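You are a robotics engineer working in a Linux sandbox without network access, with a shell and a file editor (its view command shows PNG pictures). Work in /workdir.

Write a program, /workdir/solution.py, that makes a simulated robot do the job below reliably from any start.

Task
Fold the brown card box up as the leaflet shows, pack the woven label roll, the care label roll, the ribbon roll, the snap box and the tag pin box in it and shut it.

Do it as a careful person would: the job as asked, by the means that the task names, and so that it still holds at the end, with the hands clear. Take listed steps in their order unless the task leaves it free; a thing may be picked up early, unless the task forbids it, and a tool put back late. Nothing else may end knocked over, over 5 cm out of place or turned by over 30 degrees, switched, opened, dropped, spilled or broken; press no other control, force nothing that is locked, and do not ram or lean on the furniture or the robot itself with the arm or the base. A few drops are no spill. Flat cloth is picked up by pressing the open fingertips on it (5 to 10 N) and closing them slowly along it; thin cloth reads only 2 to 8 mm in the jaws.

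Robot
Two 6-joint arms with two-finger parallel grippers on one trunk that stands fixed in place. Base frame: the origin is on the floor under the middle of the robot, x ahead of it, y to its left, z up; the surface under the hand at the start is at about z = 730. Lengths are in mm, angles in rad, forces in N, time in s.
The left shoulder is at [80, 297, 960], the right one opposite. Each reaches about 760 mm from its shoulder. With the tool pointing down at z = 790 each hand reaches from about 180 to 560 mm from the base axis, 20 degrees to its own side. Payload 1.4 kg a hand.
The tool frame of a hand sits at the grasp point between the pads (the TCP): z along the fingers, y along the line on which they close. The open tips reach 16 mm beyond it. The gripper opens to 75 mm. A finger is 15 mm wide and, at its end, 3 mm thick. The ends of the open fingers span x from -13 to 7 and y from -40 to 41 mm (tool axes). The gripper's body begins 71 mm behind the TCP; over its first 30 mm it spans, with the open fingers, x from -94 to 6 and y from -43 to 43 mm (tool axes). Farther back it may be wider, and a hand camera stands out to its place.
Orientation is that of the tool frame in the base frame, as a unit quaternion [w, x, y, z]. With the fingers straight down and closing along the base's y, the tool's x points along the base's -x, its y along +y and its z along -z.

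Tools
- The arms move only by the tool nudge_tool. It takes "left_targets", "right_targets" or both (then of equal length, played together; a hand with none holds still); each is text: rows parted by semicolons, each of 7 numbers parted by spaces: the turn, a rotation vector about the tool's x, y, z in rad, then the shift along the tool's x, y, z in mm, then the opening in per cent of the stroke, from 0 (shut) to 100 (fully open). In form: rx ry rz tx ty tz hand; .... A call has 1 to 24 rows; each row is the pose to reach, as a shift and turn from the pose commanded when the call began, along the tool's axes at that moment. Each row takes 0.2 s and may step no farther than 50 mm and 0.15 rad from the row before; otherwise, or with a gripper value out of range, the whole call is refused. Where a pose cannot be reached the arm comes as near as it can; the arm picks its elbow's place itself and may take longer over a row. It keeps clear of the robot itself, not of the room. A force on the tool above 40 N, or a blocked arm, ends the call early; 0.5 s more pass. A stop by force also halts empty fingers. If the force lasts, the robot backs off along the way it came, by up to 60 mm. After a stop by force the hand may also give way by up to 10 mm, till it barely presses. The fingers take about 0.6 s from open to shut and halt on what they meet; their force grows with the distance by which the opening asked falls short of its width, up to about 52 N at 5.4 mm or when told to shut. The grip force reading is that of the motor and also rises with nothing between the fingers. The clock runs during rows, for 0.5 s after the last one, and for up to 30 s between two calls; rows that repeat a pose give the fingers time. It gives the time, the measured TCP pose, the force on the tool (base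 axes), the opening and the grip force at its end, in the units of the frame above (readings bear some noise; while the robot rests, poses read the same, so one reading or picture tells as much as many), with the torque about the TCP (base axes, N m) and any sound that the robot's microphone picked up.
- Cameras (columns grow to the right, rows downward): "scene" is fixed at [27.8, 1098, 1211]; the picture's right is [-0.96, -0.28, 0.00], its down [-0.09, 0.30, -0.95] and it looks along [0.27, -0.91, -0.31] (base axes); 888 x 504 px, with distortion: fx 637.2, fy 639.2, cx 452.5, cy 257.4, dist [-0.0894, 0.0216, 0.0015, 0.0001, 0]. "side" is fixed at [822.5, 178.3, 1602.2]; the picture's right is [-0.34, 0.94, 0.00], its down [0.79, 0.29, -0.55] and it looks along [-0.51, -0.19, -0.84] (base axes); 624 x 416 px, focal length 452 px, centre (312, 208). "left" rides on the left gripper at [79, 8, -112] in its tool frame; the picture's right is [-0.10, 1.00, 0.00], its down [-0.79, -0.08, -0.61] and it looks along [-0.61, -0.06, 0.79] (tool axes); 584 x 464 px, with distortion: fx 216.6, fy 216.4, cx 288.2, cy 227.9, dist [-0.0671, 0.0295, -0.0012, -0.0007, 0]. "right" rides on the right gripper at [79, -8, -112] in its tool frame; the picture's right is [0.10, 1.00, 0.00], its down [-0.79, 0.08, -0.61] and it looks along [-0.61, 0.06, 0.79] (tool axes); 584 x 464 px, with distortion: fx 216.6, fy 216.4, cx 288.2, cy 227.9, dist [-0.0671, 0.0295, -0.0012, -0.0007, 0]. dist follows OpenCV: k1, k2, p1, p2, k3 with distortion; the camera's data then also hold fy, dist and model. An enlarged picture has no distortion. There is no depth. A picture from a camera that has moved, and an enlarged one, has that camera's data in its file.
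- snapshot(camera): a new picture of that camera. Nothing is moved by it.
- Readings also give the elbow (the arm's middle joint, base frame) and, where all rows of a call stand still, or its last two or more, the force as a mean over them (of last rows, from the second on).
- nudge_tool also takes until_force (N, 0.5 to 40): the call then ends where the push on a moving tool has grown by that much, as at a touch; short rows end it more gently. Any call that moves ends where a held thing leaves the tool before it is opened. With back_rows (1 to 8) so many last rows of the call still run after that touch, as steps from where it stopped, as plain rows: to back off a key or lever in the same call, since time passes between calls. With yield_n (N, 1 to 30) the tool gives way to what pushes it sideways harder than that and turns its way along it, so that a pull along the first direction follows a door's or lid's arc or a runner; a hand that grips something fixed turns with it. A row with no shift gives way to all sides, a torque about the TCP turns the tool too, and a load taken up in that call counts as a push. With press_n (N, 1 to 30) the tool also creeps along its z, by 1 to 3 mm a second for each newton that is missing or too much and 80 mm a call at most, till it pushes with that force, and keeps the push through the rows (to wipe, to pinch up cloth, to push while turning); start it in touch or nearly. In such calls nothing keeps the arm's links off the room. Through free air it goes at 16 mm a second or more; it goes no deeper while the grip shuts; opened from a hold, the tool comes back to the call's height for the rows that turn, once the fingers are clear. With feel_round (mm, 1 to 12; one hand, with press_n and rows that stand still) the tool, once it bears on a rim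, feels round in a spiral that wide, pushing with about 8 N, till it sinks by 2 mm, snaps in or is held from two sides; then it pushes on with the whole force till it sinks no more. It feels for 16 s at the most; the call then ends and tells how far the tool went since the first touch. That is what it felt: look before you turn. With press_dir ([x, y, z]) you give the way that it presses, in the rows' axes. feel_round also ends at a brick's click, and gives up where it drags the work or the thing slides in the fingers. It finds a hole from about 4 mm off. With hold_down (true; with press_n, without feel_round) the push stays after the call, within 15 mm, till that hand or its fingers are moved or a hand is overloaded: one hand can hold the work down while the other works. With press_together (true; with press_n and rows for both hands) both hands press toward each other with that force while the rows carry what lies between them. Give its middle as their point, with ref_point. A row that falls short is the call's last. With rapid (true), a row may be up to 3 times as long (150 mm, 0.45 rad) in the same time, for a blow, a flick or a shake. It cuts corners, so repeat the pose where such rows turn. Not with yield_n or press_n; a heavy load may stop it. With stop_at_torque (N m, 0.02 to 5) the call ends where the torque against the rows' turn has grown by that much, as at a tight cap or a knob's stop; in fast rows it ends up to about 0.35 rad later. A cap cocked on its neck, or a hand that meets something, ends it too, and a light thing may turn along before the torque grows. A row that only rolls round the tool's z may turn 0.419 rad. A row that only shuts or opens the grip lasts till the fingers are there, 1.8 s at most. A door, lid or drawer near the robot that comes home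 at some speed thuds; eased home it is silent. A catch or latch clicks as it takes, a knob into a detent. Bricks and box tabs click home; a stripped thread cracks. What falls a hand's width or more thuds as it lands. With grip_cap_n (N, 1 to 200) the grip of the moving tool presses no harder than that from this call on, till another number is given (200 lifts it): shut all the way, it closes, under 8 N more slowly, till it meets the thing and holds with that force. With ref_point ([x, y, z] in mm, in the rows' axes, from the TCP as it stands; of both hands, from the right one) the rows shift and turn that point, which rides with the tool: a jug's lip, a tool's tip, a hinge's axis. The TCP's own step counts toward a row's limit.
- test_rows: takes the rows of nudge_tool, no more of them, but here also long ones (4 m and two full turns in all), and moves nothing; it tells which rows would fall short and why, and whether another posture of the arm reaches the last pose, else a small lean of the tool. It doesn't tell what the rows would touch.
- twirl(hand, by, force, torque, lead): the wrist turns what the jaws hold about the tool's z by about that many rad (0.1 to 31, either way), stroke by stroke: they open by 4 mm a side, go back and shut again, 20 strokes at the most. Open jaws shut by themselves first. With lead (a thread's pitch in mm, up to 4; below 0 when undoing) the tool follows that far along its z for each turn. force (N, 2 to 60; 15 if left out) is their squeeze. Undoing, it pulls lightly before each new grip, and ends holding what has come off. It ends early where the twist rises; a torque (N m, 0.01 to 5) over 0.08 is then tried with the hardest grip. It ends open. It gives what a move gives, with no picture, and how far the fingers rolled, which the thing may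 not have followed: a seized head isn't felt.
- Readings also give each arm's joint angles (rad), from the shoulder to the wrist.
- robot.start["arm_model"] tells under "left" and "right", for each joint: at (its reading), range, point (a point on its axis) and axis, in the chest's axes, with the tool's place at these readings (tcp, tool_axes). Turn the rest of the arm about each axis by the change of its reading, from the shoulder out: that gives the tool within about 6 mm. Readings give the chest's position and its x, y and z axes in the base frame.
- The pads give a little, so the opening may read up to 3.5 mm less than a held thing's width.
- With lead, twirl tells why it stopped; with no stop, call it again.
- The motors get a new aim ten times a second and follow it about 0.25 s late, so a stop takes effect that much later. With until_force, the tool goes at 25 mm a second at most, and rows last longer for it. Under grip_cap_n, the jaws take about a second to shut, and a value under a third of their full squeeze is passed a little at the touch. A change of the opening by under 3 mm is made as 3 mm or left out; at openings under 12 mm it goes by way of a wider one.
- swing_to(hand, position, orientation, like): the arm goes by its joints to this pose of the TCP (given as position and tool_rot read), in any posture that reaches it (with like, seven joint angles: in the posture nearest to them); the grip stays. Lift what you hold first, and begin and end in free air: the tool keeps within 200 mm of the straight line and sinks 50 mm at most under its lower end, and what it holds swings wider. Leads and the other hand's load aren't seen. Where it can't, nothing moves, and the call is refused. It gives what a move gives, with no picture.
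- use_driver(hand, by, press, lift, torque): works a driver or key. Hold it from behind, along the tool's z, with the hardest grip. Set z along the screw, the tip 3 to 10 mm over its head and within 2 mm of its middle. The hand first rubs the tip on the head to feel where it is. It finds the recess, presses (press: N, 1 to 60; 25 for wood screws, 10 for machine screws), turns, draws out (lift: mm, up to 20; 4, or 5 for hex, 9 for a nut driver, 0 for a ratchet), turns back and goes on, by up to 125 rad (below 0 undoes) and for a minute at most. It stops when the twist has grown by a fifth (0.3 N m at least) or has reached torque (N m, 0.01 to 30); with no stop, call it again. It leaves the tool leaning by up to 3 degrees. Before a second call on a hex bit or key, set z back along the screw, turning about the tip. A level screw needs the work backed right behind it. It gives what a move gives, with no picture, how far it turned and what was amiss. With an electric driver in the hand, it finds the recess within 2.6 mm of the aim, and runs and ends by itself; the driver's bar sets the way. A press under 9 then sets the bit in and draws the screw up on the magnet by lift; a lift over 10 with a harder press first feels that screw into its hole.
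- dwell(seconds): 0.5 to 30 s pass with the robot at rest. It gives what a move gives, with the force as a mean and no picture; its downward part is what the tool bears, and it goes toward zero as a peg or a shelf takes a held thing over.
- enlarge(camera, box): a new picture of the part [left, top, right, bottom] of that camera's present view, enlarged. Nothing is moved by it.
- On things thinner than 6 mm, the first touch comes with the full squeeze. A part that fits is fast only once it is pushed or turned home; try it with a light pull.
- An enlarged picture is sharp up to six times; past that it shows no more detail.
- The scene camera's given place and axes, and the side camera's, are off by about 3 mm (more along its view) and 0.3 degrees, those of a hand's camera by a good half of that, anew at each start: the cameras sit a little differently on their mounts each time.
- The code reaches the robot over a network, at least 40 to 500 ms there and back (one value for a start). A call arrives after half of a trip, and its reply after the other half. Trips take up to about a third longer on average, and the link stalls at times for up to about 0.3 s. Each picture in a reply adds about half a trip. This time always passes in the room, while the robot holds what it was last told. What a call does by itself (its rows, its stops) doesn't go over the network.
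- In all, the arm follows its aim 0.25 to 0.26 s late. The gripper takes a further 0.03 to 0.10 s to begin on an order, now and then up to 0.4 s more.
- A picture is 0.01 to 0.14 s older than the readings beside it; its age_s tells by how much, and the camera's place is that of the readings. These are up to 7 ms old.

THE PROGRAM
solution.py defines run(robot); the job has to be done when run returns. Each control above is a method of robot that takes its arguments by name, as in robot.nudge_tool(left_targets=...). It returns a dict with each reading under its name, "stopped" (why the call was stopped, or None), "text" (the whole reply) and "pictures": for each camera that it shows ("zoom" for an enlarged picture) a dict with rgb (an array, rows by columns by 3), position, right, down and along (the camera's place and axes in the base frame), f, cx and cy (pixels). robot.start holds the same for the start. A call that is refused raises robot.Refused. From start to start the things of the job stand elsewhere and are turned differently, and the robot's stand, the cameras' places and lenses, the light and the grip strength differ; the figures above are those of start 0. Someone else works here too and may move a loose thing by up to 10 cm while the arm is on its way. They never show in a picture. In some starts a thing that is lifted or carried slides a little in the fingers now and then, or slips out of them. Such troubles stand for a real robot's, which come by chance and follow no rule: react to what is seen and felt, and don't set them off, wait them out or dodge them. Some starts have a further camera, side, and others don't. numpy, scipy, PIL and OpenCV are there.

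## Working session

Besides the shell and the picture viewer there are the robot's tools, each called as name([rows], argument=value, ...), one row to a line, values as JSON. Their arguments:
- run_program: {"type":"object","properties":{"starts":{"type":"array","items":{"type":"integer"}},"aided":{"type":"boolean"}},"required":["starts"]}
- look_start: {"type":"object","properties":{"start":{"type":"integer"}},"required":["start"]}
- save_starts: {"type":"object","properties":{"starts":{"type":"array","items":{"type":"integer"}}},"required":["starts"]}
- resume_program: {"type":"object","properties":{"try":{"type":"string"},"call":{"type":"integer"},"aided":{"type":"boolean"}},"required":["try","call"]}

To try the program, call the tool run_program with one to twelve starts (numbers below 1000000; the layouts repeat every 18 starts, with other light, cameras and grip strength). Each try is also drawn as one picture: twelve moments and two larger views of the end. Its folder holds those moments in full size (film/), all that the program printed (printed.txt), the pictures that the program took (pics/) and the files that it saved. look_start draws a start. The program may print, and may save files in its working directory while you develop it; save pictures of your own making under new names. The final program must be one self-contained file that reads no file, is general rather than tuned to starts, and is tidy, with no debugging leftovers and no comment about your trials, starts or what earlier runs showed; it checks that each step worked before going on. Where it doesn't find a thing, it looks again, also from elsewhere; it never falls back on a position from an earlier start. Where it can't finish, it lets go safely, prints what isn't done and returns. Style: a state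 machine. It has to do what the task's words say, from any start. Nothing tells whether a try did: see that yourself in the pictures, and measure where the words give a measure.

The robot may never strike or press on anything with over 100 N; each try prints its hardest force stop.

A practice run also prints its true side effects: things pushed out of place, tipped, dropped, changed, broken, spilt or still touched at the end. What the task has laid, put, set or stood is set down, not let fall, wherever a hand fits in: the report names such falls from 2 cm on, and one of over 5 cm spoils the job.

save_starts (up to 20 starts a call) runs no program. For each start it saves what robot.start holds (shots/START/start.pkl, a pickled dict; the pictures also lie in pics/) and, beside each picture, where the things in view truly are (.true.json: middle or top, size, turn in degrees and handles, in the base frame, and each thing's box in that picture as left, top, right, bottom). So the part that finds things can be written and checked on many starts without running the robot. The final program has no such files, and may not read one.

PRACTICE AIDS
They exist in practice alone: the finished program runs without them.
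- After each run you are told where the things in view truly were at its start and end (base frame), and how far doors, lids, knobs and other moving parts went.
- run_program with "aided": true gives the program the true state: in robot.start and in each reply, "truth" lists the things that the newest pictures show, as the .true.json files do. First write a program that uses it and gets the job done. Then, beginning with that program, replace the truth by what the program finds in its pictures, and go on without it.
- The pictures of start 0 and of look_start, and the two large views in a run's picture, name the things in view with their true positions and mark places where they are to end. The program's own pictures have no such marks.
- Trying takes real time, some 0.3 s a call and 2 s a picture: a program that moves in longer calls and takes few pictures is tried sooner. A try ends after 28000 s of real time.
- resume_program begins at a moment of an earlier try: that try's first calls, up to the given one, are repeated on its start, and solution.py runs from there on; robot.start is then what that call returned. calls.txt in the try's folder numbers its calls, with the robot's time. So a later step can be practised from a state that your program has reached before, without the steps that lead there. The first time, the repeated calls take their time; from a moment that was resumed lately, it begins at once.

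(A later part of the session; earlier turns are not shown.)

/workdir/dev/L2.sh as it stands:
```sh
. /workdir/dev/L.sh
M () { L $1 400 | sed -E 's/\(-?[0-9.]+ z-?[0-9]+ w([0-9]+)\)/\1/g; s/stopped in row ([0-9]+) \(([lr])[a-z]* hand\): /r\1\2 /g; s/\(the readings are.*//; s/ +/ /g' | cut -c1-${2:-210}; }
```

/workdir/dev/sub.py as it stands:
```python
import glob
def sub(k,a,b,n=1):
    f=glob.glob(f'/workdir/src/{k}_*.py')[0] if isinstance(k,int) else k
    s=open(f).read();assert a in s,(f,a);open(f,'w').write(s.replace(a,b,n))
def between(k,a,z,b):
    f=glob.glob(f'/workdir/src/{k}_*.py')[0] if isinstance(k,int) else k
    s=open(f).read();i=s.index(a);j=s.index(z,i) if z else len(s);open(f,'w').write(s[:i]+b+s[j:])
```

```bash
cd /workdir; cat e.sh build.py; cat dev/T.sh; ls dev runs | tail -80
```

```text
#!/bin/bash
# edit src with python on stdin (sub/between available), then rebuild
cd /workdir; python3 -c "exec(open('dev/sub.py').read());import sys;exec(sys.stdin.read())" && python3 build.py "$@"
"""python3 build.py [dev key=value ...]: join src/*.py into solution.py (tidy; with dev, hooks are appended)."""
import ast,glob,re,sys,io,tokenize,textwrap
W=110
class Fix(ast._Unparser):
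    def visit_BinOp(s,n):
        if isinstance(n.op,ast.Pow) and isinstance(n.right,ast.Constant):
            with s.require_parens(ast._Precedence.POWER,n):
                s.set_precedence(ast._Precedence.POWER.next(),n.left);s.traverse(n.left);s.write('**');s.traverse(n.right)
        else: super().visit_BinOp(n)
    def visit_Return(s,n):
        s.fill('return')
        if n.value:
            s.write(' ')
            if isinstance(n.value,ast.Tuple) and len(n.value.elts)>1: s.items_view(s.traverse,n.value.elts)
            else: s.traverse(n.value)
    def visit_Assign(s,n):
        if isinstance(n.value,ast.Tuple) and isinstance(n.targets[0],ast.Tuple):
            s.fill();s.items_view(s.traverse,n.targets[0].elts);s.write(' = ');s.items_view(s.traverse,n.value.elts)
        else: super().visit_Assign(n)
    def visit_Call(s,n):
        if len(n.args)==1 and not n.keywords and isinstance(n.args[0],ast.GeneratorExp):
            s.set_precedence(ast._Precedence.ATOM,n.func);s.traverse(n.func);s.traverse(n.args[0])
        else: super().visit_Call(n)
def toks(t):
    d=0;out=[]
    try:
        for k in tokenize.generate_tokens(io.StringIO(t).readline):
            if k.type==tokenize.OP and k.string in ')]}': d-=1
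            out.append((k,d))
            if k.type==tokenize.OP and k.string in '([{': d+=1
    except tokenize.TokenError: pass
    return out
def pieces(t):
    T=toks(t);top=[k for k,d in T if d==0]
    if any(k.string=='for' for k in top):
        f=[k.start[1] for k in top if k.string=='for'][0];c=[k.start[1] for k in top if k.string in('for','if') and k.start[1]>=f];kind='for'
    elif any(k.string==',' and k.type==tokenize.OP for k in top): c=[k.end[1] for k in top if k.string==',' and k.type==tokenize.OP];kind=','
    else:
        kind='op';c=[]
        for ops in(('if','else'),('or',),('and',),('+','-'),('&','|'),('*','@','/')):
            c=[k.start[1] for k in top if k.string in ops and t[k.start[1]-1:k.start[1]]==' ' and t[k.end[1]:k.end[1]+1]==' ']
            if c: break
    return [t[a:b].strip() for a,b in zip([0]+c,c+[len(t)]) if t[a:b].strip()],kind
def inner(t,ind):
    if len(ind+t)<=W: return [ind+t]
    P,kind=pieces(t)
    if len(P)==1: return wrapline(t,ind,True)
    if kind==',' and max(map(len,P))<24: 
        out=[ind+P[0]]
        for p in P[1:]:
            if len(out[-1])+1+len(p)<=W: out[-1]+=' '+p
            else: out.append(ind+p)
        return out
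    if kind==',' and not P[-1].endswith(',') and not P[-1].startswith('*'): P[-1]+=','
    return [l for p in P for l in([ind+p] if len(ind+p)<=W else inner(p,ind) if len(pieces(p.rstrip(','))[0])>1 and kind!=',' else wrapline(p,ind,True))]
def wrapline(t,ind,nested=False):
    if len(ind+t)<=W: return [ind+t]
    T=toks(t);pairs=[];a=None
    for k,d in T:
        if d==0 and k.type==tokenize.OP and k.string in '([{': a=k.end[1]
        if d==0 and k.type==tokenize.OP and k.string in ')]}': pairs.append((a,k.start[1]))
    good=[p for p in pairs if len(ind)+p[0]<=W and len(ind)+len(t)-p[1]<=W and p[1]-p[0]>len(t)*.45]
    m=None if nested else re.match(r'(return |(?:el)?if |while |[\w.,\[\] ]+? [-+*&|]?= )(.*?)(:?)$',t)
    if not good and m: return [ind+m[1]+'(']+inner(m[2],ind+'    ')+[ind+')'+m[3]]
    good=good or [p for p in pairs if p[1]>p[0]]
    if not good: return [ind+t]
    a,b=max(good,key=lambda p:p[1]-p[0]);return [ind+t[:a]]+inner(t[a:b],ind+'    ')+[ind+t[b:]]
def tidy(src):
    out=[];doc=False;prev=''
    for line in Fix().visit(ast.parse(src)).split('\n'):
        t=line.strip();ind=line[:len(line)-len(line.lstrip())];q=t.count('"""')
        if doc or q: out.append(line);doc^=q==1;prev=t if not doc else prev;continue
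        if not t: continue
        m=re.match(r'''['"]([§#]) (.*)['"]$''',t);head=t.startswith(('def ','class ','@'))
        top=[l for l in out if l and not l.startswith((' ',')',']','}','#'))]
        last=out[-1] if out else ''
        if m and m[1]=='§': out+=['','','# '+'-'*(W-2),'# '+m[2],'# '+'-'*(W-2)];continue
        if last.startswith('# -'): out+=['','']if head else ['']
        elif last.strip().startswith(('@','#')): pass
        elif not ind and(head or top and top[-1].startswith(('def ','class '))): out+=['','']
        elif head and not last.endswith(':'): out.append('')
        elif head and last.strip().startswith('class'): pass
        elif ind and closed(out,ind): out.append('')
        elif not ind and(m or t.startswith('import ') and(last.endswith('"""') or t=='import cv2') or last.startswith('from scipy') and not t.startswith('from')): out.append('')
        out+=[ind+'# '+l for l in textwrap.wrap(m[2],W-2-len(ind))] if m else wrapline(t,ind)
    return '\n'.join(out)+'\n'
def closed(out,ind):
    """a nested def has just ended"""
    if len(out[-1])-len(out[-1].lstrip())<=len(ind) and not out[-1].strip().startswith((')',']','}')): return False
    for l in out[::-1]:
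        if l.strip() and len(l)-len(l.lstrip())<=len(ind) and not l.strip().startswith((')',']','}')): return l.startswith(ind+'def ')
def source(): return ''.join(open(f).read() for f in sorted(glob.glob('/workdir/src/*.py')))
if __name__=='__main__':
    src=source();t=tidy(src)
    strip=lambda s:re.sub(r"Expr\(value=Constant\(value=['\"][§#] .*?['\"]\)\), ",'',ast.dump(ast.parse(s)))
    assert strip(src)==strip(t),'format changed the code'
    open('/workdir/dev/prog.py','w').write(t)
    if 'dev' in sys.argv: t+='\nOPT=%r\n'%dict(a.split('=',1) for a in sys.argv[2:])+open('/workdir/dev/tail.py').read()
    if len(sys.argv)>1: open('/workdir/solution.py','w').write(t)
    print(t.count('\n'),'lines; long:',[i+1 for i,l in enumerate(tidy(src).split('\n')) if len(l)>W])
. /workdir/dev/L2.sh
# counts of operations and the trouble lines
T () { echo "== $1: $(M $1 300 | grep -oE '> (prise|bend|fold_ear|set_panel|lift_front False|roll_front|seat_front|slide_box|tow_box|lift_back|press_lid|pick_up|search|withdraw|[A-Za-z_.]*(shut|raise_back))' | sort | uniq -c | awk '{printf "%s%s ",$3,$1}')$(grep -E '^(DONE|Not|stopped at)' $1/printed.txt | cut -c1-90)"; M $1 600 | grep -B1 -E "^(survey|clear|sides|ears|front|cover|back|pack|shut|check): " | grep -v '^--' | sed -E 's/ITEM@[^I]*//g; s/STOP@[0-9]+ r[0-9]+[lr] the held t? ?//g' | cut -c1-${2:-150}; }
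103_start9
104_start9
105_start1
105_start10
105_start3
105_start5
105_start8
105_start9
106_start3
107_start8
108_start8
109_start23
109_start28
109_start29
109_start31
109_start32
109_start33
110_start33
111_start33
112_start33
113_start33
114_start33
115_start32
116_start31
117_start34
117_start35
117_start47
117_start49
117_start50
117_start51
118_start47
119_start47
120_start47
121_start47
122_start47
123_start49
124_start49
125_start36
125_start52
126_start37
126_start38
126_start39
126_start40
126_start41
126_start42
126_start43
126_start44
126_start45
126_start46
127_start60
127_start64
127_start65
127_start66
127_start67
127_start68
127_start69
127_start71
128_start48
128_start66
129_start66
130_start48
131_start54
131_start55
131_start56
131_start57
131_start58
131_start59
131_start61
131_start62
131_start63
131_start70
131_start83
131_start84
132_start59
133_start59
134_start56
135_start56
136_start56
137_start59
138_start59
```

```bash
cd /workdir; sed -n 200,249p src/6_folding.py; cat src/8_job.py
```

```text
        choices=[]
        for out,side,roll,follow in product((-0.15,0,0.2,0.4,0.6,0.8),(-0.4,-0.2,0,0.2,0.4),0.45*np.arange(-4,5),(0,0.4,0.8)):
            choice=(leaning(hand,apply(crease,[25,0,25]),out,side,roll)[:3,:3],follow)
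            tipping=max(contact(choice,angle,upright)[3] for angle in(10,30,50))
            lever=tipping<0.8 and min(contact(choice,angle,crease)[4] for angle in(80,110,final))
            if lever>20: choices.append((*choice,4*abs(out)+6*abs(side)+35*tipping+0.3*(reach-lever)))
        workers+=cell.options(choices,key_steps,lambda choice:choice[2],obstacles,[hand])
    spots=[(-40*sx,-35*sy),(0,-35*sy),(-40*sx,0)]
    if sy<0 or belief.angle('front')<5: spots+=[(x*sx,150 if sy<0 else -95) for x in(0,-50)]
    worker,helper,_=cell.team(sorted(workers,key=lambda option:-option.value),cell.holders(spots,cell.obstacles()))
    hand,choice=worker.hand,worker.choice
    hold_down=cell.approach(hand,at(choice,first,gap=9),pressing(helper.choice[0]));crease=belief.crease(name)
    cell.descend(hand,[at(choice,first,gap=9)],hold_down)
    stages=[[at(choice,angle,2) for angle in angles] for angles in(np.linspace(first,100,14),np.linspace(110,final,4))]
    cell.follow(hand,stages,tolerance=7,most=5,tries=2,speed=50);cell.stay(hand,2)
    cell.move(hand,[at(choice,115,1),at(choice,85),at(choice,55),at(choice,55).up(60)]);cell.let_go(OTHER[hand])
    belief.expect(name,sprung_back(final+5),6);belief.loosen(PANELS[name].parent,4)
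def set_panel(cell,name,to,leave):
    """Take a standing panel by its faces, tilt it to one angle and leave it at another."""
    belief=cell.belief;crease=belief.crease(name);first=np.clip(belief.angle(name),75,100);depth=LEAVES[name].depth-19
    def key_steps(grip):
        start=astride(crease,grip,first,depth,34);return[start,astride(crease,grip,to,depth,3),start.up(55)]
    choices=grips(LEAVES[name].stations,(-0.5,-0.25,0,0.25,0.5))
    plan=cell.best(cell.options(choices,key_steps,lambda grip:30*grip.lean**2+abs(grip.station)/10,cell.obstacles(skip=[name])))
    hand,grip=plan.hand,plan.choice
    cell.approach(hand,astride(crease,grip,first,depth,34),height=55);crease=belief.crease(name)
    def at(angle,width,down=0): return astride(crease,grip,angle,depth,width).adding(-down*UP)
    cell.move(hand,[at(first,34)],hold=1)
    cell.move(hand,[at(first,0)]*4+[at(to,0,2)]*3,150,grip_cap_n=20)
    cell.move(hand,[at(leave,0,1)]*2+[at(leave,30)]*3+[at(leave,30).up(60)],100)
    belief.expect(name,leave-2,3);belief.loosen('box',[6,6,0.03])
def plan_front(cell,key_steps,rows,counter):
    crease=cell.belief.crease('front');obstacles=cell.obstacles(skip=FRONT_WALL)
    workers=cell.options(grips((-15,0,15)),key_steps,lambda grip:abs(grip.station)/5+120*abs(grip.lean),obstacles)
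    worker,helper,_=cell.team(workers,cell.holders(product((-35,0,35),rows),obstacles,counter*crease[:3,0]))
    return worker.hand,worker.choice,pressing(helper.choice[0])
def lift_front(cell,fully):
    """Push on the edge of the flat front wall: a little way to break its creases, or fully upright."""
    belief=cell.belief;crease=belief.crease('front');span,lift,shove=95.5,4.1,10.5
    def at(grip,x,z,force=None): return finger(crease,grip,x,z,force,60,-0.12,outer=True)
    def chord(grip,angle,push):
        c,s=cos_sin(angle);return at(grip,(span-1)*c,(span-1)*s-HALF_CARD,(-push,(lift*min(1,angle/17)-push*s)/c))
    def arc(grip,angle):
        c,s=cos_sin(angle);return at(grip,(span-1)*c+2*s,0.9*(span-1)*s-4,(-lift*(1.7-0.6*s),0.3*lift*c))
    def key_steps(grip): return[at(grip,span,0,(-7,0)),arc(grip,90) if fully else chord(grip,25,shove),at(grip,span+8,60)]
    hand,grip,hold_down=plan_front(cell,key_steps,(30,45),4)
    hold_down=cell.approach(hand,at(grip,span+9,0),hold_down);crease=belief.crease('front')
    cell.descend(hand,[at(grip,span+9,8)],hold_down);crease=raised(crease,cell.touch_down(hand,at(grip,span+9,-HALF_CARD)))
    cell.braced(hand,[at(grip,span,-HALF_CARD,(-5,-2.5))],hold_down,0.8,30,hold=1)
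    if fully:
"§ The job"
class GiveUp(Exception):
    """A step has failed too often."""
WINDOWS={**dict.fromkeys(SIDES,(83,125)),**dict.fromkeys(EARS[:2],(80,110)),**dict.fromkeys(EARS[2:],(86,125)),**dict.fromkeys(WINGS,(87,125)),'flap':(50,150)}
"# Where the box lies for each stage: its least x, its least distance from the table's edge, how far it lies to the side that its front faces, and by how many degrees its lid is turned away from the robot. Panels on the robot's side need table under their edges."
STAGES={'near side':(400,172,25,4),'walls':(372,48,42,5),'near ear':(396,48,42,1),'front':(374,55,12,4),'near wing':(395,108,105,15),'cover':(382,55,92,-3),'contents':(380,70,25,4)}
"# No more than a corner of the blank juts out over the table's edge."
OVERHANG=75
class Job:
    """The state machine. Each state makes one move, checks its outcome and names the state to go on with."""
    def __init__(self,robot):
        self.cell=Cell(robot);self.belief=self.cell.belief
        self.tries=Counter();self.prised=set();self.in_doubt=();self.stage=None;self.state=self.survey
    def run(self):
        shaken=False
        while self.state:
            try:
                if shaken: self.recover()
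                shaken=False;self.state=self.state()
            except(Trouble,ArithmeticError,LookupError,ValueError) as trouble:
                print(f'{self.state.__name__}: {trouble}');shaken=True
                self.attempt('get past '+self.state.__name__,16)
    def attempt(self,what,limit):
        """Count a try at something. Later tries choose more freely among the ways to do it."""
        self.cell.variety=min(12,5*self.tries[what]);self.tries[what]+=1
        if self.tries[what]>limit: raise GiveUp(f'could not {what}')
    def recover(self):
        self.cell.withdraw()
        if self.state!=self.survey and not self.cell.hold: self.check_creases()
    def work_on(self,*creases):
        """Mark creases as unknown until they have been measured again."""
        self.in_doubt=creases
    def check_creases(self):
        self.cell.observe(*self.in_doubt);self.in_doubt=()
    def is_set(self,name): return WINDOWS[name][0]<=self.belief.angle(name)<=WINDOWS[name][1]
    def nearest_first(self,names): return sorted(names,key=lambda name:self.belief.crease(name)[0,3])
    def work_pose(self,stage):
        """Where the box is to lie for a stage, turned the way that is nearer to how it lies now."""
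        cell=self.cell;least_x,from_edge,y,turn=STAGES[stage];x=max(least_x,cell.near_edge+from_edge)
        if np.cos(self.belief.part('box')[2])<0: return np.array([x,y,np.radians(180+turn)])
        return np.array([x,min(-y,cell.left_bound-290),np.radians(-turn)])
    def position(self,stage):
        """Bring the box to its place for a stage. Once there, it may drift while the work goes well."""
        goal=self.work_pose(stage);leeway=1.7 if stage==self.stage and not self.cell.variety else 1
        for _ in range(5):
            x,y,turn=self.belief.part('box')-goal;near=stage.startswith('near')
            if -13*(1 if near else leeway)<x<(12+18*near)*leeway and abs(y)<20*leeway and abs(wrap(turn))<0.1*leeway: break
            if self.make_room([goal],CLEAR-12): continue
            (tow_box if self.belief.angle('front')>80 else slide_box)(self.cell,goal);self.cell.observe();leeway*=1.15
        self.stage=stage
    def zone(self,goals):
        """Points on the table that the box covers on its way to some poses."""
        start=self.belief.part('box');points=fold_points(panel_frames(self.belief.angles()),FACE_PANEL,FACE_POINT)[::2]
        changes=[np.r_[goal[:2]-start[:2],wrap(goal[2]-start[2])] for goal in goals]
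        poses=[start+t*change for change in changes for t in np.linspace(0,1,6)]
        return np.vstack([apply(box_frame(pose),points)[:,:2] for pose in poses or[start]])
    def in_the_way(self,goals,margin):
        zone=self.zone(goals);gaps={name:cdist([place[:2,3]],zone).min() for name,place in self.cell.items.items()}
        return sorted((name for name in gaps if gaps[name]<margin),key=lambda name:-self.cell.items[name][0,3])
    def make_room(self,goals,margin):
        """Move one item that is in the way to a free spot. Returns whether there was any."""
        names=self.in_the_way(goals,margin)
        if names: self.attempt(f'move the {names[0]} aside',7);self.set_aside(names[0],self.zone(goals))
        return bool(names)
    def spare_places(self,name,origin,zone):
        folded={**dict.fromkeys(CREASES,90),'back':46,'lid':0,'flap':65}
        later=apply(box_frame(self.work_pose('contents'))@inverse(self.belief.box()),self.belief.standing(folded))
        return spare_places(self.cell,name,origin[:2,3],zone,np.r_[later,self.cell.obstacles(skip=[name,*NAMES])])
    def set_aside(self,name,zone):
        spare=self.spare_places(name,self.cell.items[name],zone);hold,slack=plan_hold(self.cell,name,spare)
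        reach=min(np.linalg.norm(from_shoulder(hand,self.cell.items[name][:3,3])) for hand in HANDS)
        if slack<3 and reach>630 and self.tries[f'draw the {name} nearer']<4:
            self.attempt(f'draw the {name} nearer',4);draw_nearer(self.cell,name)
        elif hold is None: raise Trouble(f'no way to move the {name} was found')
        else: set_down(self.cell,pick_up(self.cell,hold),spare)
    def tend_items(self):
        """Set down an item that a trouble has left in a hand, and look for those that are lost."""
        cell=self.cell
        if cell.hold and is_held(cell,cell.hold):
            hold=cell.hold;start=cell.aim(hold.hand)@inverse(hold.at(frame(),0).pose)
            fits_in=self.state==self.pack and best_place(cell,hold,None)[0]>-3 and self.tries['get past pack']%3
            set_down(cell,start,None if fits_in else self.spare_places(hold.name,start,self.zone([self.work_pose('contents')])))
        cell.hold=None;lost=[name for name in ITEMS if name not in cell.places()]
        if lost and(missing:=search(cell,lost)): raise Trouble(f'the {missing[0]} was not found')
    def survey(self):
        """Find the blank and the items, and learn the arms' errors from views of the blank."""
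        cell,belief=self.cell,self.belief;self.attempt('find the box and the items',4)
        pictures=[cell.snapshot(camera) for camera in('scene',*HANDS)]
        belief.forget();belief.expect('box',belief.locate(pictures)[0],[25,25,0.1])
        for picture in pictures: belief.align(picture)
        if not cell.calibrate(): return self.survey
        cell.travel(dict.fromkeys(HANDS));cell.call('dwell',seconds=0.5);pictures=pictures[1:]+[cell.snapshot(hand) for hand in HANDS]
        blank=apply(belief.box(),RIM_POINT);limit=blank[:,0].min()+OVERHANG
        edges=[edge for picture in pictures if(edge:=find_table_edge(belief,picture,limit))]
        if not edges and limit>240: raise Trouble("the table's edge was not seen")
        cell.near_edge=np.median(edges or[limit])
        self.tend_items();items=np.array([place[:2,3] for place in cell.items.values()])
        cell.far_bound=max(items[:,0].max()+45,630)
        cell.right_bound=min(items[:,1].min(),-360)-70;cell.left_bound=max(items[:,1].max()+60,blank[:,1].max()+20,230)
        return self.clear
    def clear(self):
        """Move items that lie where the blank is to be folded."""
        self.tend_items()
        return self.clear if self.make_room([self.work_pose('near side'),self.work_pose('walls')],CLEAR) else self.sides
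    def raise_leaf(self,name,final,stage):
        self.attempt(f'fold the {name}',10);self.tend_items();self.position(stage);self.work_on(*(NAMES[i] for i in CARRIED[name]))
        if self.belief.angle(name)>=20 or name in self.prised:
            self.prised.discard(name);bend(self.cell,name,final);self.check_creases();return
        if not prise(self.cell,name): self.check_creases()
        if self.belief.angle(name)>4.5: self.prised.add(name)
        self.work_on()
    def can_lie_flat(self,side): return all(self.belief.angle(ear)<45 for ear in EARS if PANELS[ear].parent==side)
    def sides(self):
        for name,stage in zip(self.nearest_first(SIDES),('near side','walls')):
            if not self.is_set(name) and self.can_lie_flat(name): self.raise_leaf(name,170,stage);return self.sides
        return self.ears
    def right_a_side(self,tolerance,tries):
        """Stand up a side that leans too far, unless that was tried often enough. Returns whether it did."""
        for name in SIDES:
            what=f'right the {name} to within {tolerance} degrees';angle=self.belief.angle(name)
            if abs(angle-90.5)>tolerance and self.tries[what]<tries:
                self.attempt(what,tries);self.work_on(name)
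                if angle<58: bend(self.cell,name,97)
                else: set_panel(self.cell,name,95,90)
                self.check_creases()
                return True
        return False
    def ears(self):
        """Turn the four ears in, and leave the sides upright."""
        if any(self.belief.angle(name)<65 and self.can_lie_flat(name) for name in SIDES): return self.sides
        if self.right_a_side(26,4): return self.ears
        near,far=self.nearest_first(EARS[:2])
        for name in(*self.nearest_first(EARS[2:])[::-1],far,near):
            if not self.is_set(name) and(self.tries[f'fold the {name}']<4 or self.belief.angle(name)<65):
                self.attempt(f'fold the {name}',8);self.position('near ear' if name==near else 'walls');self.work_on(*(NAMES[i] for i in CARRIED[PANELS[name].parent]))
                fold_ear(self.cell,name,158 if 'front' in name else 161);self.check_creases()
                return self.ears
        return self.ears if self.right_a_side(5.5,1) else self.front
    def front(self):
        """Raise the front wall, and roll it over the ears until its tabs click."""
        cell,belief=self.cell,self.belief
        if belief.angle('front')<=80 and self.right_a_side(10,3): return self.front
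        self.attempt('lock the front wall',14);self.position('front');self.work_on(*FRONT_WALL)
        if belief.angle('front')<7: lift_front(cell,False)
        if belief.angle('front')<28: lift_front(cell,True)
        elif belief.angle('front')<=80 or not cell.clicks:
            roll_front(cell)
            if not cell.clicks: self.work_on(*FRONT_WALL,*SIDES)
        self.check_creases()
        if belief.angle('front')<=80: return self.front
        self.work_on('front');seat_front(cell);self.check_creases();self.tries['seat the front wall']+=1
        is_locked=belief.angle('front')>80 and(cell.clicks or self.tries['seat the front wall']>2)
        return self.cover if is_locked else self.front
    def cover(self):
        """Crease the lid's wings and its flap."""
        for name,final,stage in zip((*self.nearest_first(WINGS),'flap'),(170,170,125),('near wing','cover','cover')):
            if not self.is_set(name): self.raise_leaf(name,final,stage);return self.cover
        return self.back
    def back(self):
        angle=self.belief.angle('back')
        if angle>38: return self.pack
        self.attempt('raise the back wall',7);self.position('contents');self.work_on('back','lid')
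        if angle<15: lift_back(self.cell)
        else: Lid(self.cell).raise_back()
        self.check_creases()
        return self.back
    def pack(self):
        """Put the next item in its slot, by way of a nearer spot if need be, and look into the box."""
        cell=self.cell;self.tend_items()
        name=next((name for name in ITEMS if name not in cell.packed or not fits(name,cell.packed[name])),None)
        if name is None: return self.shut
        self.attempt(f'pack the {name}',9);self.position('contents');hold,slack=plan_hold(cell,name)
        tries=self.tries[f'pack the {name}']
        if slack<(2 if tries==1 else -3) and name in cell.items and tries%3: self.set_aside(name,self.zone([]));return self.pack
        if hold is None: raise Trouble(f'no way to pack the {name} was found')
        set_down(cell,pick_up(cell,hold),None);self.check_contents()
        return self.pack
    def check_contents(self):
        cell=self.cell;names=list(cell.packed);pictures=cell.observe()
        finds=[spot_items(cell,picture,names,self.belief.box()[:3,3],(110,110)) for picture in pictures]
        for name in names:
            cell.forget(name);seen=[found[name] for found in finds if name in found]
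            if seen: cell.note(name,max(seen,key=lambda find:find[0])[1])
    def gape(self): return 180-self.belief.angle('back')-self.belief.angle('lid')
    def shut(self):
        self.attempt('shut the lid',8)
        if self.tries['shut the lid']==1: self.cell.observe('back','lid','flap')
        if self.gape()>50: self.position('contents')
        self.work_on('back','lid','flap')
        if self.gape()<12: press_lid(self.cell)
        else: Lid(self.cell).shut()
        return self.check
    def check(self):
        """Let the card settle with the hands off, and see that the lid has stayed down."""
        self.cell.travel(dict.fromkeys(HANDS));self.cell.call('dwell',seconds=5);self.check_creases()
        if self.gape()>(3 if self.tries['shut the lid']<3 else 6) or self.belief.angle('flap')<75: return self.shut
        self.cell.observe(*SIDES);self.cell.travel(dict.fromkeys(HANDS))
        if min(map(self.belief.angle,SIDES))<75: raise GiveUp('a side of the box leans out')
        return None
    def abandon(self,reason):
        """Let go safely and tell what is left to do."""
        with suppress(Trouble): self.cell.withdraw()
        with suppress(Trouble):
            if self.cell.hold: self.tend_items()
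        with suppress(Trouble): self.cell.travel(dict.fromkeys(HANDS))
        unpacked=', '.join(name for name in ITEMS if name not in self.cell.packed) or 'nothing'
        lid='shut' if self.gape()<6 else 'open'
        print(f'Not done: {reason} (state {self.state.__name__}). The lid is {lid}. Still to pack: {unpacked}.')
def run(robot):
    job=Job(robot)
    try: job.run()
    except GiveUp as reason: job.abandon(reason)
    else: print('The box is folded, packed and shut.')
```

```bash
cd /workdir; cat src/5_cell.py
```

```text
"§ Placing the arms"
"# An arm is a set of balls (x, y, z, radius in the tool's frame): two fingers, the gripper with its camera, the wrist and the forearm. GUARDS are the radii that keep one arm's command clear of the other's."
FINGER_BALLS=np.array([(0,0,11,5),(-3,1,0,9),(-8,2,-14,12),(-8,4,-32,14),(-30,4,-28,13),(-8,8,-48,17),(-40,8,-48,18),(-72,8,-52,17)],float)
PALM_BALLS=np.array([*((x,y,-70,20) for x in(-78,-55,-32,-8) for y in(-24,0,24)),*((-44,0,z,30) for z in(-100,-120,-140,-166,-185)),(88,0,-122,18),*((x,0,-122,8) for x in(0,18,36,54,70))],float)
RADII=np.r_[FINGER_BALLS[:,3],FINGER_BALLS[:,3],PALM_BALLS[:,3],[30]*3,[32]*3,25,[32]*9]
GUARDS=RADII+np.r_[[-10]*16,[-5]*3,[-14]*10,-8,2,2,5,-8,[-3]*5,0,0,6,0,3,1,7,[0]*9]
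BULK=~np.isin(np.arange(len(RADII)),np.r_[0:5,8:13])
PARKED={hand:solve_arm(hand,tool([290,-MIRROR[hand]*330,960],-UP,[-1,0,0])) for hand in HANDS}
PRESS=22
"# With its elbow straighter than this, an arm goes on flexing for two seconds after its motors have stopped."
STRETCHED=0.8
"# A route through free air gains nothing from more clearance than this."
AMPLE_GAP=12
Route=namedtuple('Route','path balls gap')
Option=namedtuple('Option','value slack hand choice balls commanded')
def arm_balls(hand,q,width):
    T,points,axes=arm_chain(hand,q);elbow,cuff,wrist=points[2:5];inward=MIRROR[hand]*axes[4]
    finger=FINGER_BALLS[:,:3]+[0,width/2,0]
    return np.vstack([apply(T,np.r_[finger,finger*[1,-1,1],PALM_BALLS[:,:3]]),wrist-np.outer([30,45,65],inward),cuff+np.outer([0,-20,20],axes[3]),(cuff+wrist)/2-40*inward,elbow+np.outer(np.linspace(0,0.9,9),cuff-elbow)])
def trunk_gap(balls): return(np.maximum(balls[...,0]-170,balls[...,2]-875)-RADII).min()
def arm_gap(one,other,radii=RADII):
    n=len(radii);distances=cdist(np.reshape(one,(-1,3)),np.reshape(other,(-1,3)))
    return(distances.reshape(-1,n,len(other),n).min((0,2))-radii[:,None]-radii).min()
def finger_gap(step,points):
    """How far the two wedge-shaped fingers stay from some points."""
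    x,y,z=apply(inverse(step.pose),points).T;depth=16-z;y=np.abs(y)-step.width/2
    faces=[-depth,depth-71,x-7,(-x-6-0.85*depth)/1.31,-y,y-np.interp(depth,[0,26,66],[3,6,22])]
    return np.max(faces,0).min(initial=99)
def joint_path(hand,stations,width):
    rows=[]
    for a,b in zip(stations,stations[1:]):
        distance,angle=apart(forward(hand,a),forward(hand,b))
        n=int(max(np.abs(b-a).max()/0.13,distance/42,angle/0.13))+1
        rows+=[Row(q,np.zeros(6),width) for q in np.linspace(a,b,n+1)[1:]]
    return rows
def pressing(pose,force=PRESS): return Step(pose,0,-force*UP)
class Cell(Rig):
    """The arms with what is known of the work place: the table's bounds, the box and the items."""
    def __init__(self,robot):
        super().__init__(robot)
        self.near_edge=250.0;self.far_bound=800.0;self.right_bound=-560.0;self.left_bound=450.0
        self.items={};self.packed={};self.hold=None;self.variety=0;self.random=np.random.default_rng(0)
    def places(self):
        """Where the items on the table and those in the box are, in the base frame."""
        return{**self.items,**{name:self.belief.box()@local for name,local in self.packed.items()}}
    def is_over_floor(self,place):
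        x,y,_=apply(inverse(self.belief.box()),place[:3,3]);return abs(x)<96 and abs(y)<66
    def forget(self,name): self.items.pop(name,None);self.packed.pop(name,None)
    def note(self,name,place):
        self.forget(name)
        if self.is_over_floor(place): self.packed[name]=inverse(self.belief.box())@place;return
        self.items[name]=place;x,y,_=place[:3,3]
        self.far_bound=max(self.far_bound,x+30);self.right_bound=min(self.right_bound,y-55);self.left_bound=max(self.left_bound,y+45)
    def obstacles(self,changes=(),skip=()):
        """Points on the standing card and on the items' tops."""
        points=[self.belief.standing(changes,[name for name in skip if name in PANELS])]
        for name,place in self.places().items():
            if name not in skip:
                rim=item_outline(name);n=1 if ITEMS[name].is_round else 6
                rim=np.linspace(rim,np.roll(rim,-1,0),n,endpoint=False).reshape(-1,3)
                points.append(apply(raised(place,ITEMS[name].height),np.r_[rim,0.6*rim[::2]]))
        return np.vstack(points)
    def room_gap(self,balls):
        """Behind the items the leaflet leans back, and to their left lie other things, the low ones first."""
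        x,y,z=np.moveaxis(balls,-1,0);height=z-TABLE
        behind=self.far_bound+0.3*np.clip(height-40,0,150)-x
        left=np.maximum(self.left_bound-y,height-np.interp(y-self.left_bound,[60,150],[36,66]))
        return min((np.min([behind,left,y-self.right_bound],0)-RADII).min(),trunk_gap(balls)-5)
    def rate(self,hand,steps,obstacles=()):
        """The least slack, in about mm, over some steps, and the arm's balls as they are and as commanded."""
        slack=25;balls=[];commanded=[]
        for step in steps:
            q=self.belief.motor_angles(hand,step.pose);margin=joint_margin(q)
            if margin<0.03: return -99,None,None
            arm=arm_balls(hand,q,step.width);balls.append(arm);commanded.append(arm)
            slack=min(slack,(margin-0.05)*100,(q[2]-0.56)*64,self.room_gap(arm),(arm[:,2]-RADII-TABLE)[BULK].min()-3)
            if step.force is not None:
                give=load_torques(hand,q,step.wrench())/STIFFNESS;commanded[-1]=arm_balls(hand,q+give,step.width)
                lead=np.linalg.norm(commanded[-1][0]-arm[0])
                slack=min(slack,joint_margin(q+give)*100,trunk_gap(commanded[-1]),(MOST_LEAD+20-lead)/2)
            if len(obstacles): slack=min(slack,1.5*(cdist(arm[BULK],obstacles).min(1)-RADII[BULK]).min())
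        return slack,np.array(balls),np.array(commanded)
    def options(self,choices,steps_of,cost_of,obstacles,hands=HANDS,alone=0):
        """Each hand's feasible choices, best first. The other hand is away during the first alone steps."""
        options=[]
        for choice in choices:
            steps=steps_of(choice)
            for hand in hands:
                slack,balls,commanded=self.rate(hand,steps,obstacles)
                if slack>-12:
                    value=slack+min(slack-4,0)-cost_of(choice)-self.variety*self.random.random()
                    options.append(Option(value,slack,hand,choice,balls[alone:],commanded[alone:]))
        return sorted(options,key=lambda option:-option.value)
    def holders(self,spots,obstacles,counter=np.zeros(3),z=HALF_CARD,sides=(-0.25,0,0.25,0.5),cost_of=lambda spot:0):
        """Options for pressing the box down with shut fingers at one of some spots, as (pose, cost)."""
        def steps_of(choice):
            press=pressing(choice[0]);return[press,press.adding(counter),press.up(65)]
        tips=[(apply(self.belief.box(),[*spot,z]),cost_of(spot)) for spot in spots];options=[]
        for hand in HANDS:
            choices=[(leaning(hand,tip,out,MIRROR[hand]*side,roll),cost+8*out+8*abs(side)+abs(roll)) for(tip,cost),out,side,roll in product(tips,(0,0.25,0.5),sides,(-1.3,-0.65,0,0.65,1.3)) if tip[0]>self.near_edge+10]
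            gaps=[finger_gap(pressing(pose),obstacles[obstacles[:,2]>TABLE+z+10]) for pose,_ in choices]
            choices=[(pose,cost+1.5*max(0,14-gap)) for(pose,cost),gap in zip(choices,gaps) if gap>4]
            options+=self.options(choices,steps_of,lambda choice:choice[1],obstacles,[hand])
        return sorted(options,key=lambda option:-option.value)
    @staticmethod
    def best(options):
        if not options: raise Trouble('no hand can get there')
        return options[0]
    @staticmethod
    def team(workers,helpers):
        """The best worker and helper that keep clear of each other."""
        best=(-np.inf,)
        for worker in workers[:24]:
            for helper in helpers:
                value=worker.value+0.5*helper.value
                if value<=best[0]: break
                if helper.hand==worker.hand: continue
                gap=min(arm_gap(worker.balls,helper.balls)+4,arm_gap(worker.commanded,helper.commanded,GUARDS))
                value-=0.5*max(0,32-gap)+3*max(0,22-gap)
                if gap>10 and value>best[0]: best=(value,worker,helper,gap)
        if len(best)==1: raise Trouble('the hands cannot get there together')
        return best[1:]
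    def route(self,hand,path,obstacles):
        """A path with the arm's balls at each row, and the least clearance that they keep on the way."""
        arm=np.array([arm_balls(hand,row.q,row.width) for row in[self.wanted[hand],*path]])
        way=np.linspace(arm[1:-1],arm[2:],3,endpoint=False).reshape(-1,*arm.shape[1:])
        if len(path)<3: return Route(path,arm,np.inf)
        gaps=self.room_gap(way)+7,(way[...,2]-RADII).min()-TABLE-15,(obstacles.query(way)[0]-RADII).min()-9
        return Route(path,arm,min(gaps))
    def routes(self,hand,goal,obstacles):
        start=self.wanted[hand].q;end=PARKED[hand] if goal is None else self.belief.motor_angles(hand,goal.pose)
        if joint_margin(end)<0: raise Trouble(f'the {hand} hand cannot reach {goal.pose[:3,3].round()}')
        ways=[[]]
        for height in(840,900,970):
            lifted=[solve_arm(hand,raised(T,max(0,height-T[2,3]))) for T in(forward(hand,start),forward(hand,end))]
            ways.append([q for q in lifted if joint_margin(q)>0 and q[2]>0.65])
        ways+=[[PARKED[hand]],ways[-1][:1]+[PARKED[hand]]+ways[-1][1:]]
        for shoulder in np.outer((0.12,0.25,0.4),np.eye(6)[1]): ways+=[[end-shoulder],[start-shoulder,end-shoulder]]
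        width=self.wanted[hand].width if goal is None else goal.width
        return[self.route(hand,joint_path(hand,[start,*way,end],width),obstacles) for way in ways]
    def travel(self,goals):
        """Take hands through free air to their goal steps; None stands for the parking place."""
        self.realign();obstacles=KDTree(self.obstacles());best=(-np.inf,None)
        routes=[self.routes(hand,goals[hand],obstacles) if hand in goals else[self.route(hand,[],obstacles)] for hand in HANDS]
        for pair in sorted(product(*routes),key=lambda pair:max(len(route.path) for route in pair)):
            if min(AMPLE_GAP,*(route.gap for route in pair))<=best[0]: continue
            left,right=(len(route.path) for route in pair);rows=np.arange(1,left+right+1)
            for waits in((0,0),(right*2//3,0),(0,left*2//3)):
                arms=[route.balls[np.clip(rows-wait,0,len(route.path))] for route,wait in zip(pair,waits)]
                gap=min(AMPLE_GAP,*(route.gap for route in pair),*(arm_gap([a],[b])-15 for a,b in zip(*arms)))
                plan={hand:[self.wanted[hand]]*wait+route.path for hand,route,wait in zip(HANDS,pair,waits) if route.path}
                if gap>best[0]: best=(gap,plan)
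        self.play(best[1],hold=10*any(row.q[2]<STRETCHED for path in best[1].values() for row in path))
    def creep(self,hand,step,**options):
        """Go to a step in free air and make up for the arm's lag. Returns the shift that this took."""
        self.move(hand,[step],hold=1,**options)
        shift=frame(p=np.clip(0.8*(step.pose[:3,3]-self.pose(hand)[:3,3]),-8,8))
        self.move(hand,[step._replace(pose=shift@step.pose)],hold=1,**options)
        return shift
    def touch_down(self,hand,step):
        """Set a fingertip gently on the table. Returns how much higher than expected it came to rest."""
        self.move(hand,[step,step.adding(-2.5*UP),step.adding(-5*UP)],20,hold=1)
        return np.clip(self.reached(hand,step)[2]-step.point[2]+0.5,-6,6)
    def let_go(self,hand,height=65):
        """Take a pressing hand's load off, and lift it."""
        pose=self.aim(hand);self.move(hand,[Step(pose,None,-2*UP),Step(raised(pose,8)),Step(raised(pose,height))])
    def braced(self,hand,steps,hold_down,share=0.7,speed=80,hold=0,**options):
        """Move one hand while the other one holds the box down and meets a share of its level push."""
        path=self.line(hand,steps,speed);q=self.belief.motor_angles(OTHER[hand],hold_down.pose)
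        brace=[Row(q,hold_down.adding(-share*row.wrench[:3]*[1,1,0]).wrench(),0) for row in path]
        self.play({hand:path,OTHER[hand]:brace},hold,**options)
    def follow(self,hand,stages,tolerance,most,tries=3,speed=40):
        """Go through stages of steps, correcting the push by the hand's lag. Returns the correction."""
        extra=np.zeros(3)
        def corrected(step):
            force=step.force+extra;level=force[:2]*min(1,most/max(np.hypot(*force[:2]),1e-6))
            return step._replace(force=np.r_[level,np.clip(force[2],-24,10)])
        for stage in stages:
            goal=stage[-1];is_last=stage is stages[-1]
            for attempt in range(tries if is_last else 2):
                self.move(hand,[corrected(step) for step in(stage[-1:] if attempt else stage)],speed)
                lag=goal.point-self.reached(hand,goal);give=compliance(hand,self.joints(hand),goal.point)
                extra=corrected(goal).force-goal.force+0.8*np.linalg.solve(give,np.clip(lag,-18,18))
                if np.linalg.norm(lag)<(tolerance if is_last else 9): break
        return extra
    def withdraw(self):
        """Take all loads off, let go of any card, and draw both hands back and up from where they are."""
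        for hand in HANDS:
            self.wanted[hand]=self.wanted[hand]._replace(q=np.clip(self.joints(hand),JOINT_LOW+0.01,JOINT_HIGH-0.01))
        with suppress(Trouble): self.move_both({hand:[Step(self.aim(hand))] for hand in HANDS},hold=1)
        for hand in sorted(HANDS,key=lambda hand:-self.pose(hand)[2,3]):
            here=Step(self.aim(hand));keeps=self.hold and self.hold.hand==hand
            if here.pose[2,3]>TABLE+(80 if keeps else 200): continue
            if not keeps and self.opening(hand)>self.wanted[hand].width+1.5: here=here._replace(width=min(OPEN,self.opening(hand)+16))
            for way in([here.back(30),here.back(30).up(60)],[here.up(70)],[here.back(60)])[int(bool(keeps)):]:
                with suppress(Trouble): self.move(hand,[here]*3+way,60);break
        self.realign()
    def settle_on(self,pictures,turn=0.6,least=0.55,ignored=()):
        """Fit the box in fresh pictures, searching the table if it has moved. Returns the matching share."""
        belief=self.belief;belief.loosen('box',[3,3,0.02]);belief.expect('lift',0,belief.part('lift',belief.prior))
        for name in('back','lid'): belief.loosen(name,1.5*(belief.angle('back')>10))
        before=belief.copy();fits=[(belief.fit(pictures,least=0,ignored=ignored),belief.copy())]
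        if fits[0][0]<0.7:
            belief.restore(before)
            for guess in(belief.locate(pictures,turn)[0],belief.part('box')):
                belief.restore(before);belief.expect('box',guess,[12,12,0.07])
                fits.append((belief.fit(pictures,(26,18,12,8,5,4,3),0,ignored=ignored),belief.copy()))
                if fits[-1][0]>=0.7: break
        share,fitted=max(fits,key=lambda fit:fit[0]);belief.restore(fitted if share>=0.8 else before)
        if least<=share<0.8:
            "# A poor match tells roughly how the box lies, but nothing about the robot."
            for block in('box','creases'): belief.mean[belief.index[block]]=belief.part(block,fitted[0])
        return share
    def look(self,*hands):
        """Check the box's pose with hovering hands' cameras just before they go down."""
        before=self.belief.box();self.play({hand:[self.wanted[hand]] for hand in hands})
        pictures=[self.snapshot(hand) for hand in hands]
        if all(self.settle_on(pictures,ignored=ignored)<0.55 for ignored in((),CARRIED['back'])): raise Trouble('the box does not look as expected')
        distance,angle=apart(before,self.belief.box())
        if distance>14 or angle>0.08: raise Moved('the box has moved')
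    def approach(self,hand,first,hold_down=None,height=60):
        """Hover over a first step and over the spot to hold down, and look. Returns that spot, corrected."""
        before=self.belief.box();helper=None if hold_down is None else hold_down.up(65)
        self.travel({hand:first.up(height),OTHER[hand]:helper});self.look(hand)
        return hold_down and hold_down._replace(pose=self.belief.box()@inverse(before)@hold_down.pose)
    def descend(self,hand,steps,hold_down,counter=np.zeros(3)):
        """The worker goes to its steps while the helper comes down and presses."""
        down=[hold_down.up(3),hold_down.slack(),hold_down.adding(counter)]
        self.move_both({hand:steps,OTHER[hand]:down},75,hold=1)
    def viewpoint(self,hand,tip,lean):
        """A pose to look from, with the fingers leaning ahead (a tangent) by lean or as much as they must."""
        for ahead in np.arange(lean,1.3,0.1):
            pose=tool(tip,[ahead,0,-1],[-1,0,0]);q=self.belief.motor_angles(hand,pose)
            if joint_margin(q)>0.06 and q[2]>0.7: break
        return Step(pose,0)
    def watch(self,middle,height=300):
        """Pictures by both hands from above a point."""
        height=max(height,self.obstacles()[:,2].max(initial=0)-TABLE+165);goals={}
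        for hand in HANDS:
            x,y=np.clip(middle[0],330,450),np.clip(middle[1],-150,150)-MIRROR[hand]*125
            goals[hand]=self.viewpoint(hand,[x+38,y,TABLE+height-134],-0.1)
        return self.pictures_from(goals)
    def pictures_from(self,goals):
        self.travel(goals);hands=[hand for hand in goals if goals[hand]];self.play({hand:[self.wanted[hand]] for hand in hands})
        return[self.snapshot(hand) for hand in hands]
    def calibrate(self):
        """View the flat blank in several postures, which tells how the joints' readings are off."""
        belief=self.belief;x,y,_=belief.part('box');fitted=Counter()
        def learn(pictures):
            belief.loosen('box',[1,1,0.005]);fitted.update(picture.camera for picture in pictures if belief.align(picture))
        learn(self.watch([x,y]))
        for hand in HANDS:
            m=MIRROR[hand];middle=np.array([np.clip(x,340,420),-m*np.clip(-m*y,0,220),TABLE])
            for shift,out,side,roll in(((0,-60*m,120),0,0,0.7*m),((60,-20*m,85),0.4,0.3*m,0),((0,10*m,80),0.2,-0.3*m,-0.8*m)):
                step=Step(leaning(hand,middle+shift,out,side,-roll),0)
                if self.rate(hand,[step])[0]>0: learn(self.pictures_from({hand:step,OTHER[hand]:None}))
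        return all(fitted[hand]>=2 for hand in HANDS)
    def observe(self,*creases):
        """Look at the box from above and measure some creases."""
        belief=self.belief;spot=np.mean([belief.crease(name)[:3,3] for name in creases]+[belief.box()[:3,3]],0)
        if creases:
            frames=panel_frames(belief.angles())
            nearest=min(apply(belief.box()@frames[name],outline_of(name))[:,0].min() for name in creases)
            spot[0]=min(nearest+45,belief.part('box')[0]+25)
        for height,nearer,least in((300,0,0.8),(350,30,0.55)):
            pictures=self.watch(spot-[nearer,0,0],height)
            if self.measure(pictures,creases,least): return pictures
        raise Trouble('the box was not recognised')
    def measure(self,pictures,creases,least):
        """Find the box's pose from its known panels and scan the creases, then refine all of it."""
        belief=self.belief;creases=[name for name in CREASES if name in creases];before=belief.copy()
        for ignored,spread in(([i for name in creases for i in CARRIED[name]],1.5),((),4))*bool(creases):
            self.settle_on(pictures,least=0.35,ignored=ignored);belief.scan(pictures,creases)
            found=belief.mean;belief.restore(before)
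            for block in('box',*creases): belief.expect(block,belief.part(block,found),[5,5,0.03] if block=='box' else spread)
            if belief.fit(pictures,(13,8,5,4,3),0.85)>=0.85: return True
        if self.settle_on(pictures)>=least: return True
        belief.restore(before)
        return False
```

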